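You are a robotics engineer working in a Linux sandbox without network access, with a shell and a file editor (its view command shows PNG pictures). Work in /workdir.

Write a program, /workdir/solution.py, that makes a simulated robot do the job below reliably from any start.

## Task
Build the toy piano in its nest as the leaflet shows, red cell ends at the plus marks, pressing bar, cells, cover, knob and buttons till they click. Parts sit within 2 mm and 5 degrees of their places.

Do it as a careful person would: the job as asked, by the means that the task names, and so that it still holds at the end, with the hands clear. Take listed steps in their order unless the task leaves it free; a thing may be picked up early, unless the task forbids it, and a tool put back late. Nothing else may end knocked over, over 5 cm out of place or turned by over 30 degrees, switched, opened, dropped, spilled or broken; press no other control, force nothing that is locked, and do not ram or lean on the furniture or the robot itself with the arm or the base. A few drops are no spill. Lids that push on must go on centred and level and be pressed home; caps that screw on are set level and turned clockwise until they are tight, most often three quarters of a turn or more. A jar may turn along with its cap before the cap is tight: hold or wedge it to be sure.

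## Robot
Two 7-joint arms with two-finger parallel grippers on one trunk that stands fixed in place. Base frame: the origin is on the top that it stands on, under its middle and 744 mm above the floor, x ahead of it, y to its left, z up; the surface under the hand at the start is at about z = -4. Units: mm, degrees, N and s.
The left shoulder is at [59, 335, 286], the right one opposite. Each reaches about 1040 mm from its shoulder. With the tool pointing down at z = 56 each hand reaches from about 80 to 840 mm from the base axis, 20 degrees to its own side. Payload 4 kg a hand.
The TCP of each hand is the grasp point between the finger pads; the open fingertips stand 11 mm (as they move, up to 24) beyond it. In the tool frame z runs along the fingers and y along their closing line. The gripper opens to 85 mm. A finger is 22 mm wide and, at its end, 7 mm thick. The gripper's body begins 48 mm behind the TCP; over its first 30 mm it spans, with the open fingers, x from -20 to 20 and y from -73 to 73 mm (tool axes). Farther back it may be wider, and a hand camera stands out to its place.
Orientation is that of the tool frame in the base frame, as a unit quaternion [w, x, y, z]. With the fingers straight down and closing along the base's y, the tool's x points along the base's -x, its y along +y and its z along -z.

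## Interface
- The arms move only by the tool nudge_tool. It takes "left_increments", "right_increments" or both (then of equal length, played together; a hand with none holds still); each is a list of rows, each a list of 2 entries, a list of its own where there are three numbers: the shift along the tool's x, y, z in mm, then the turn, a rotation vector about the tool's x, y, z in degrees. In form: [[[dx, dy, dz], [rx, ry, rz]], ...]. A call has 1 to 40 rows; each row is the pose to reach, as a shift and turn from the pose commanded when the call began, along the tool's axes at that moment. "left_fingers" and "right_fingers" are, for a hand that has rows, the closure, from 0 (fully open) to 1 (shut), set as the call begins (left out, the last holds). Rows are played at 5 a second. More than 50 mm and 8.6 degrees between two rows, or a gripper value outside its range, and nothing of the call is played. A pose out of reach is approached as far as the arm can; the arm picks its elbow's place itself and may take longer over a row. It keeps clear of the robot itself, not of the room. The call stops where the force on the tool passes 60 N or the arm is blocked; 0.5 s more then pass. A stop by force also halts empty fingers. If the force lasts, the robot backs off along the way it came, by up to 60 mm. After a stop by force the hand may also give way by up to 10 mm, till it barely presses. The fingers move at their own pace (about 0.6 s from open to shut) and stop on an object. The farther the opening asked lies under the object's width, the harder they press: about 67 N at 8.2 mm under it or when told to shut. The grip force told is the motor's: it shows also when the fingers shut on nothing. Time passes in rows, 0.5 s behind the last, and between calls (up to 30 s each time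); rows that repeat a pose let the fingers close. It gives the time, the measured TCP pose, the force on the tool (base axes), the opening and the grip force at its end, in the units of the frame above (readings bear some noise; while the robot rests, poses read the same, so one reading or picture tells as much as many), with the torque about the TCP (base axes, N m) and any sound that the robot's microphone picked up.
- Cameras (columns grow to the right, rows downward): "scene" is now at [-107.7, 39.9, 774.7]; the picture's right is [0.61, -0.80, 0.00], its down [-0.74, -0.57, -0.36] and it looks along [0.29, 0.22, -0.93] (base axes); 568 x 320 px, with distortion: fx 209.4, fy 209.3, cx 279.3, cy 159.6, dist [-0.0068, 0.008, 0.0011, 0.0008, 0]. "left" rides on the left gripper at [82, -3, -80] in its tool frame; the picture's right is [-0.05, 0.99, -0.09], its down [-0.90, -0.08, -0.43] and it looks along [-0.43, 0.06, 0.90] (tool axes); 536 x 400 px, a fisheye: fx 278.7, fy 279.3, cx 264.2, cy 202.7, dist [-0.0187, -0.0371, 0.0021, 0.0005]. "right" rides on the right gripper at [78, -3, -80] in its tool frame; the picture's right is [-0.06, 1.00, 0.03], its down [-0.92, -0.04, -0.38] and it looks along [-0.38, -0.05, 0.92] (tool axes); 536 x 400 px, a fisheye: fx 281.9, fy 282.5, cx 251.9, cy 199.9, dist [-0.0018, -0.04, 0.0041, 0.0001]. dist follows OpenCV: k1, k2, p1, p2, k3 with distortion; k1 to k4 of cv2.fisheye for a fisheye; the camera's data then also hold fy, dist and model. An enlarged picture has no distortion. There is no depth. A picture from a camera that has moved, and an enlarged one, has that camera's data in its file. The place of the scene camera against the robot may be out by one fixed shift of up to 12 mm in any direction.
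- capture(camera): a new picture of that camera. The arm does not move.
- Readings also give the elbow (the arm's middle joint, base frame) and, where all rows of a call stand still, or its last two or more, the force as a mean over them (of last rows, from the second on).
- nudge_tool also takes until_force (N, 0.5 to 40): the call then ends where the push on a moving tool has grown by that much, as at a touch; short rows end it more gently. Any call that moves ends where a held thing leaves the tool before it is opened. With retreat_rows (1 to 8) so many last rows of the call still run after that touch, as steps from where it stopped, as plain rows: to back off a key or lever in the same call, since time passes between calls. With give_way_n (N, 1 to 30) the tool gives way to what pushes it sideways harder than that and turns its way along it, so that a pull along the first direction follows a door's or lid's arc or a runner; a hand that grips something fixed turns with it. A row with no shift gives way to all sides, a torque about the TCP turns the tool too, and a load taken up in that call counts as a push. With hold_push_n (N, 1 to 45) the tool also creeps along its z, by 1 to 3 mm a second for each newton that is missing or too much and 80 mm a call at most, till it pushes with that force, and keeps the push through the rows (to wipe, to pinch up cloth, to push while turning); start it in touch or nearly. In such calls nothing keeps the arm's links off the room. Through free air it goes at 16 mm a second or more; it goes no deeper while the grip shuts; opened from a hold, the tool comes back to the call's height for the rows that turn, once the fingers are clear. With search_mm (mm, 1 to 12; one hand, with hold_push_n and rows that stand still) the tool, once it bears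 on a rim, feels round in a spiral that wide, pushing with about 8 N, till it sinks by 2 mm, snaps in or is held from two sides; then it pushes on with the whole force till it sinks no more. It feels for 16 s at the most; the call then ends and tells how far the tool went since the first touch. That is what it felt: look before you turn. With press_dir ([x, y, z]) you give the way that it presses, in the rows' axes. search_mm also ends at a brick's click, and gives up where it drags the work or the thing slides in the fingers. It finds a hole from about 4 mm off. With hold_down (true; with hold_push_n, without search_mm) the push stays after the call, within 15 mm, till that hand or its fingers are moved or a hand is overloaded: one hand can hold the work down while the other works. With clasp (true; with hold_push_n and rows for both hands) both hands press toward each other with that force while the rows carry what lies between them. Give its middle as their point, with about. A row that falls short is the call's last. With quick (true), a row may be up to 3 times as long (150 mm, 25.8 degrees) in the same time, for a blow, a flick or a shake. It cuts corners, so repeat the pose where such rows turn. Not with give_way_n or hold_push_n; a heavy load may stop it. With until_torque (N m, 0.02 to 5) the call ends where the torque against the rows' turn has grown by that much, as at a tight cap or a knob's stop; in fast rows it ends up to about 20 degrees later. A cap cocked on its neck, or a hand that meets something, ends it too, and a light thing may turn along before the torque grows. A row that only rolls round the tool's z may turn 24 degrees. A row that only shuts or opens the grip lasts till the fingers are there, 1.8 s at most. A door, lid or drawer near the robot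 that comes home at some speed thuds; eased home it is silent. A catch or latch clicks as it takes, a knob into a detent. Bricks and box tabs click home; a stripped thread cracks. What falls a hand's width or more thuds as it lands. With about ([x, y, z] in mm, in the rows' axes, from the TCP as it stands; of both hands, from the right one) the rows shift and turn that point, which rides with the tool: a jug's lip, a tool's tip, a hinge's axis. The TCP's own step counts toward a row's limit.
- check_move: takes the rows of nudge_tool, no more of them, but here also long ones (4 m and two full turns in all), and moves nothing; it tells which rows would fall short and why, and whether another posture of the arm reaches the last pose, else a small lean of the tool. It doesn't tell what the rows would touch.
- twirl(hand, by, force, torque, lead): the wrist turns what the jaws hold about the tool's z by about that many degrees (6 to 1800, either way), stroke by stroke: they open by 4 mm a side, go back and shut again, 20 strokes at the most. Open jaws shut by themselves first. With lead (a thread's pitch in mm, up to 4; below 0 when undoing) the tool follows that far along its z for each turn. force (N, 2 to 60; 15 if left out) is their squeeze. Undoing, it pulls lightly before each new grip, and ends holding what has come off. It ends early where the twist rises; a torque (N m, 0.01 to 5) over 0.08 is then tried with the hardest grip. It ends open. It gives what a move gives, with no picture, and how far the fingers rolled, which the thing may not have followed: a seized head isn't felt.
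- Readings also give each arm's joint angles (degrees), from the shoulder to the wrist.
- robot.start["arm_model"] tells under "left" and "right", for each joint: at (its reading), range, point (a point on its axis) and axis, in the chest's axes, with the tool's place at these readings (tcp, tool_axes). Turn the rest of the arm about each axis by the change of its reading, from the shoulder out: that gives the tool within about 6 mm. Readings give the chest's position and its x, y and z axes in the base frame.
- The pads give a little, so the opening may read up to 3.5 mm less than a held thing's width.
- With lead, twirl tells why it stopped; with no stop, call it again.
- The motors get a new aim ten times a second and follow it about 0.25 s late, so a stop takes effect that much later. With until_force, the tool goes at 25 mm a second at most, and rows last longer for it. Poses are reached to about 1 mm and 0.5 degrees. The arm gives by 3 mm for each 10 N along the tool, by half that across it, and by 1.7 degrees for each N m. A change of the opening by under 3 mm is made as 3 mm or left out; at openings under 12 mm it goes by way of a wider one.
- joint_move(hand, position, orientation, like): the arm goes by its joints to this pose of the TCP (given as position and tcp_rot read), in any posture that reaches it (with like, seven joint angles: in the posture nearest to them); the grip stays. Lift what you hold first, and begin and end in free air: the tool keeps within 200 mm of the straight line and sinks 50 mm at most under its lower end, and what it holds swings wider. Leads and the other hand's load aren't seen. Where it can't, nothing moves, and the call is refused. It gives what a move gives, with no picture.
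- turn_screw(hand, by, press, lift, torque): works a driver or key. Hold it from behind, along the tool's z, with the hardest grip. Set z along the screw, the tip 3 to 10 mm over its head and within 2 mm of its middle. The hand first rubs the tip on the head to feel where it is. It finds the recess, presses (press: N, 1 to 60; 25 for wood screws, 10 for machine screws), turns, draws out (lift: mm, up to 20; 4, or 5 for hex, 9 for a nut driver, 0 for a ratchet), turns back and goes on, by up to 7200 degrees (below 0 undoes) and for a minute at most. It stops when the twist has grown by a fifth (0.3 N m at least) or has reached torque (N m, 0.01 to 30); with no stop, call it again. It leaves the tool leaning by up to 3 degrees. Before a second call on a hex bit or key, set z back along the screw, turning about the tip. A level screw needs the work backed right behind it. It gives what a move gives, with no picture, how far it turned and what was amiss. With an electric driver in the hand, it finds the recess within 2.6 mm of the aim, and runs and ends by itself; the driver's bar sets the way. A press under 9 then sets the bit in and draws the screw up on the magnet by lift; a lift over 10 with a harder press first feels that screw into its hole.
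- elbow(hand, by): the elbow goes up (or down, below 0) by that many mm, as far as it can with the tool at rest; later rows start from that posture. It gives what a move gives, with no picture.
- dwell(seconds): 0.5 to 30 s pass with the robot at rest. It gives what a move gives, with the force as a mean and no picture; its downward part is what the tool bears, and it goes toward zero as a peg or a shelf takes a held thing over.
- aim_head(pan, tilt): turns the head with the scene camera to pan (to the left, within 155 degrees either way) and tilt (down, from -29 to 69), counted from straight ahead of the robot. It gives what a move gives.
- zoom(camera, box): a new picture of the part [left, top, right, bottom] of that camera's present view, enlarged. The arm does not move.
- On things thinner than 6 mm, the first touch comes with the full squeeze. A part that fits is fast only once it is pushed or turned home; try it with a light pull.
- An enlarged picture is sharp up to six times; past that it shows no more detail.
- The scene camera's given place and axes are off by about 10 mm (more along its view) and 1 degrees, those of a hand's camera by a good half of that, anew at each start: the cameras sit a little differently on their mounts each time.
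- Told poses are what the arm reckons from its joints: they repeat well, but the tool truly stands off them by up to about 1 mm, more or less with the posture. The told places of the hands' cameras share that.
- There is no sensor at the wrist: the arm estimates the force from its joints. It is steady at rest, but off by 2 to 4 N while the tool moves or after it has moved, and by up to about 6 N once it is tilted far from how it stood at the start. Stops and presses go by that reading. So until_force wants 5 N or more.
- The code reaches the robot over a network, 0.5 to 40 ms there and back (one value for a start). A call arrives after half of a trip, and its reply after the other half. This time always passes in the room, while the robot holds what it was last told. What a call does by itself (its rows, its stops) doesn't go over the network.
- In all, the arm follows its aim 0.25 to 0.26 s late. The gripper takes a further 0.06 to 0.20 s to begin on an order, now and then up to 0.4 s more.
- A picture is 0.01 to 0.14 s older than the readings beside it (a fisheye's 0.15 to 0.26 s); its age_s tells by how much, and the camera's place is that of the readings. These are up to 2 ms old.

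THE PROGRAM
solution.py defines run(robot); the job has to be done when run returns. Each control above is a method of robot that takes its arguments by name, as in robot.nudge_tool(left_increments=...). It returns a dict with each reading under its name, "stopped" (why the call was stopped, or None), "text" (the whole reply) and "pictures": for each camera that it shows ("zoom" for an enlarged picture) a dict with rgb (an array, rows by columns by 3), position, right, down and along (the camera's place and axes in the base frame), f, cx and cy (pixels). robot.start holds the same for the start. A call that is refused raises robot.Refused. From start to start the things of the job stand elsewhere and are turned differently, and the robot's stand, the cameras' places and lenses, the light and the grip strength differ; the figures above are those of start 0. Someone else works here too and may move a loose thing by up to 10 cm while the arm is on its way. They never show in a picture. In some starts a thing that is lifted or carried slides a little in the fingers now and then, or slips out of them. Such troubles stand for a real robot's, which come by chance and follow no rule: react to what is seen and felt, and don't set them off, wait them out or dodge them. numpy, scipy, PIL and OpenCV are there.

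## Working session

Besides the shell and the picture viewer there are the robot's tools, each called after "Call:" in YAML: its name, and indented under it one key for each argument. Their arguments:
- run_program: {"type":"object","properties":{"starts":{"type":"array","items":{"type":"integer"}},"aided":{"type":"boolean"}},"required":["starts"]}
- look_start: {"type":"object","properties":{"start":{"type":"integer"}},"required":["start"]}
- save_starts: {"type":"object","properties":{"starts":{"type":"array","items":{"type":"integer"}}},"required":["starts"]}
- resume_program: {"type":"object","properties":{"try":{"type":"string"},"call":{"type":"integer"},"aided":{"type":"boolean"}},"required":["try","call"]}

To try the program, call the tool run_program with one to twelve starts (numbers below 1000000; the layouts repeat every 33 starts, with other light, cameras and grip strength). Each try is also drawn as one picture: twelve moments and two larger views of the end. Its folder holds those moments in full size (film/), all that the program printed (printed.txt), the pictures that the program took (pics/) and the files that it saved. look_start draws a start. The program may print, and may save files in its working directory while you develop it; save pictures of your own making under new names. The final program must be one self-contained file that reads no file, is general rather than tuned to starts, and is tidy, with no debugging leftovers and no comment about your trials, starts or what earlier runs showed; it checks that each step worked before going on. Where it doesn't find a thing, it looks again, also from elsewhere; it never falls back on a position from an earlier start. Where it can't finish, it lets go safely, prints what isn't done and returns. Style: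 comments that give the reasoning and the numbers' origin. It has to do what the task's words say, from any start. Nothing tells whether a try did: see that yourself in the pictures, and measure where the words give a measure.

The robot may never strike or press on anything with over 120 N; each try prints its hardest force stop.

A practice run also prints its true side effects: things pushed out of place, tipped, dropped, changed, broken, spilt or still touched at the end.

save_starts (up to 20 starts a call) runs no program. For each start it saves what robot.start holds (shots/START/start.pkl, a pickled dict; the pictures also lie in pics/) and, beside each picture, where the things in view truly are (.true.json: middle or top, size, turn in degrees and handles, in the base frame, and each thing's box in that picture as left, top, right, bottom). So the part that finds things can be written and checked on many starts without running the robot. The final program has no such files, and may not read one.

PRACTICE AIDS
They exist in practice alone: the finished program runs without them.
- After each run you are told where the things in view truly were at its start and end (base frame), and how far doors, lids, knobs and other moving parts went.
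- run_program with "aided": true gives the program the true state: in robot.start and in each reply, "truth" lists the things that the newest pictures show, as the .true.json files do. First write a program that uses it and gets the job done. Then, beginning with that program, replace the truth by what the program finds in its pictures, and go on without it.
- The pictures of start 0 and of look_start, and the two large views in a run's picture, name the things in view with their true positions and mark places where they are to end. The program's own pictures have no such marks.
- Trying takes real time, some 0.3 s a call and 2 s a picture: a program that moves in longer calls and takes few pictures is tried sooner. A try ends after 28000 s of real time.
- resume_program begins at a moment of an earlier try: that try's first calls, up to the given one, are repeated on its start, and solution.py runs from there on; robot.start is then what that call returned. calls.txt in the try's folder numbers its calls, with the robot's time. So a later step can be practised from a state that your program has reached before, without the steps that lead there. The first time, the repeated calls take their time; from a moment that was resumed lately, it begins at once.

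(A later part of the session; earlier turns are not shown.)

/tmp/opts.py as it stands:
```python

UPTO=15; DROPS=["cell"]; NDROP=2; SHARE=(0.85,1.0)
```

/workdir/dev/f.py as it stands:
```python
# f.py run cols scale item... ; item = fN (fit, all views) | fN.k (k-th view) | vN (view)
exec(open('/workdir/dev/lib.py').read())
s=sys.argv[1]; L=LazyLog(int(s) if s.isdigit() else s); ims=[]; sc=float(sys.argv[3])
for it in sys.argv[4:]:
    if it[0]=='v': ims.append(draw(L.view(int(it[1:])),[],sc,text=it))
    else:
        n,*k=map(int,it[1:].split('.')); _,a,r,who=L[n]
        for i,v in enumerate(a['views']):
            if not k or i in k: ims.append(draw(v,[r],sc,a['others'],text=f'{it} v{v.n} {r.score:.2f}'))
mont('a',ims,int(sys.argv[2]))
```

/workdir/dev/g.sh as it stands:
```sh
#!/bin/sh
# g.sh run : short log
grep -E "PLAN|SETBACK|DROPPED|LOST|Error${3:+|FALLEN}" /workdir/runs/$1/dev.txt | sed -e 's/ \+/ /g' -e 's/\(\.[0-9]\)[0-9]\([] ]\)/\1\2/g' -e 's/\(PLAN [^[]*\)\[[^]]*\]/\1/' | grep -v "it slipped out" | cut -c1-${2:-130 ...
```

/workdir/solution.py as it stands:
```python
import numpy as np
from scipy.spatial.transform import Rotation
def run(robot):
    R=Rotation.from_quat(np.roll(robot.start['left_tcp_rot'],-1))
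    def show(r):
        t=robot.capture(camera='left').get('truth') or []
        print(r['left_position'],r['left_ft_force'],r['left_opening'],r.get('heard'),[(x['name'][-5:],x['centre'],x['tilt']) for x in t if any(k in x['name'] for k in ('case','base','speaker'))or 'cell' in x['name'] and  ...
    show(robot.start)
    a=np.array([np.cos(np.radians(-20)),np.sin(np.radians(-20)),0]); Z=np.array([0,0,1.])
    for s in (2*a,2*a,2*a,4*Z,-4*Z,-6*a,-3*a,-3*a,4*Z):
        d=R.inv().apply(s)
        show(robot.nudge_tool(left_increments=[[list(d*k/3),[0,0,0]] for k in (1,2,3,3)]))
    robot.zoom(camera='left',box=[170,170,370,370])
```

Call:
resume_program:
  try: "063_start266"
  call: 678
  aided: true

```text
start 266: the program ran to its end; ended at 1537 s after 100 calls; force stops 0; side effects: none; picture: runs/065_start266/film.png
truly, at the start (base frame, mm): contact board middle [419.0, -106.0, 10.0], turned -86.0 degrees; dome strip middle [473.0, -110.0, 11.0], turned -94.0 degrees; red piano key middle [222.0, 404.0, 3.0], turned 110.0 degrees; orange piano key middle [333.0, 257.0, 6.0], turned 100.0 degrees; yellow piano key middle [268.0, 195.0, 6.0], turned 106.0 degrees; green piano key middle [431.0, 260.0, 6.0], turned 8.0 degrees; teal piano key middle [344.0, 131.0, 6.0], turned -109.0 degrees; blue piano key middle [587.0, 209.0, 3.0], turned 154.0 degrees; purple piano key middle [396.0, 380.0, 6.0], turned -79.0 degrees; pink piano key middle [182.0, 128.0, 3.0], turned 23.0 degrees; large speaker middle [445.0, -556.0, 2.0], turned 63.0 degrees; key bar middle [512.0, -128.0, 13.0], turned 79.0 degrees; dry cell middle [358.0, -311.0, 12.0], turned 87.0 degrees; dry cell middle [353.0, -397.0, 12.0], turned 87.0 degrees; dry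 cell middle [275.0, -543.0, 3.0], turned -38.0 degrees; piano cover middle [182.0, -415.0, 19.0], turned -97.0 degrees
truly, at the end (base frame, mm): contact board middle [233.0, -91.0, 9.0], turned -94.0 degrees; dome strip middle [233.0, -92.0, 15.0], turned 86.0 degrees; red piano key middle [267.0, 2.0, 26.0], turned -94.0 degrees; orange piano key middle [265.0, -25.0, 26.0], turned -95.0 degrees; yellow piano key middle [263.0, -52.0, 26.0], turned -95.0 degrees; green piano key middle [261.0, -80.0, 26.0], turned -95.0 degrees; teal piano key middle [259.0, -107.0, 26.0], turned -95.0 degrees; blue piano key middle [257.0, -134.0, 26.0], turned -95.0 degrees; purple piano key middle [255.0, -162.0, 26.0], turned -94.0 degrees; pink piano key middle [253.0, -189.0, 26.0], turned -95.0 degrees; large speaker middle [348.0, -6.0, 13.0], turned 15.0 degrees; key bar middle [303.0, -97.0, 36.0], turned 86.0 degrees; dry cell middle [358.0, -311.0, 12.0], turned 87.0 degrees; dry cell middle [353.0, -397.0, 12.0], turned 87.0 degrees; dry cell middle [346.0, -64.0, 18.0], turned -94.0 degrees; piano cover middle [182.0, -415.0, 19.0], turned -97.0 degrees
cell 1: it is not where it was thought to be
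All parts are fitted, but these do not look right: cover, purple knob, red button, yellow button, green button.
```

```bash
cd /workdir && r=$(ls runs | tail -1); dev/g.sh $r | head -36; grep "piano_from" runs/$r/dev.txt | grep "fit#" | sed 's/ \+/ /g' | cut -c1-130 | head -12; timeout 300 python dev/f.py $r 4 0.7 v0 v1 v2 v3
```

```text
1385.8 SETBACK cell 1: it is not where it was thought to be
1410.2 PLAN cell 1  tilt 0 left Pinch [-12 0 0] 14.3 -90 0 107 sp4 loc [25. 58. 8.] yaw 8 sl -5 lean -9 
1468.7 PLAN cell 1  tilt 0 left Grip [0 0] 14.3 180 0 125 sp8 loc [-255. 16. 1.] yaw 94 sl -0 lean -0 
1523.1 SETBACK All parts are fitted, but these do not look right: cover, purple knob, red button, yellow button, green button.
1429.1 fit#16 piano_from<try_lift<advance [8] sc 0.95 n 529 d [ 0.71 0.43 -0.02] [0. 0. 0.] s 0.976
1430.8 fit#18 piano_from<try_lift<advance [9] sc 0.95 n 574 d [-0.38 0.07 -0.06] [0. 0. 0.] s 0.976
1430.8 fit#20 piano_from<try_lift<advance [10] sc 0.83 n 550 d [ 0.86 -0.24 -2.52] [-0. -0. 0.] s 0.976
```

View /workdir/v/a.png

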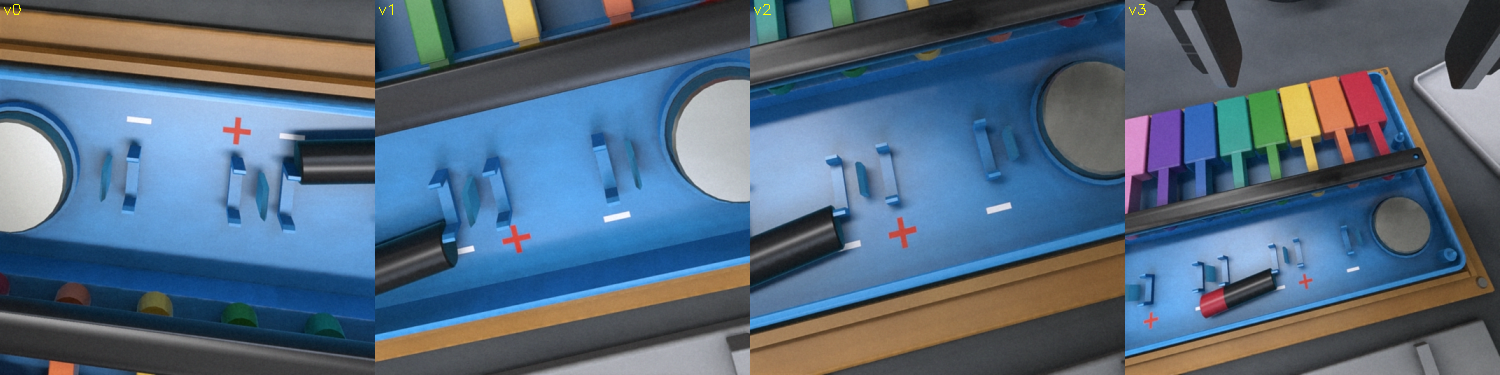

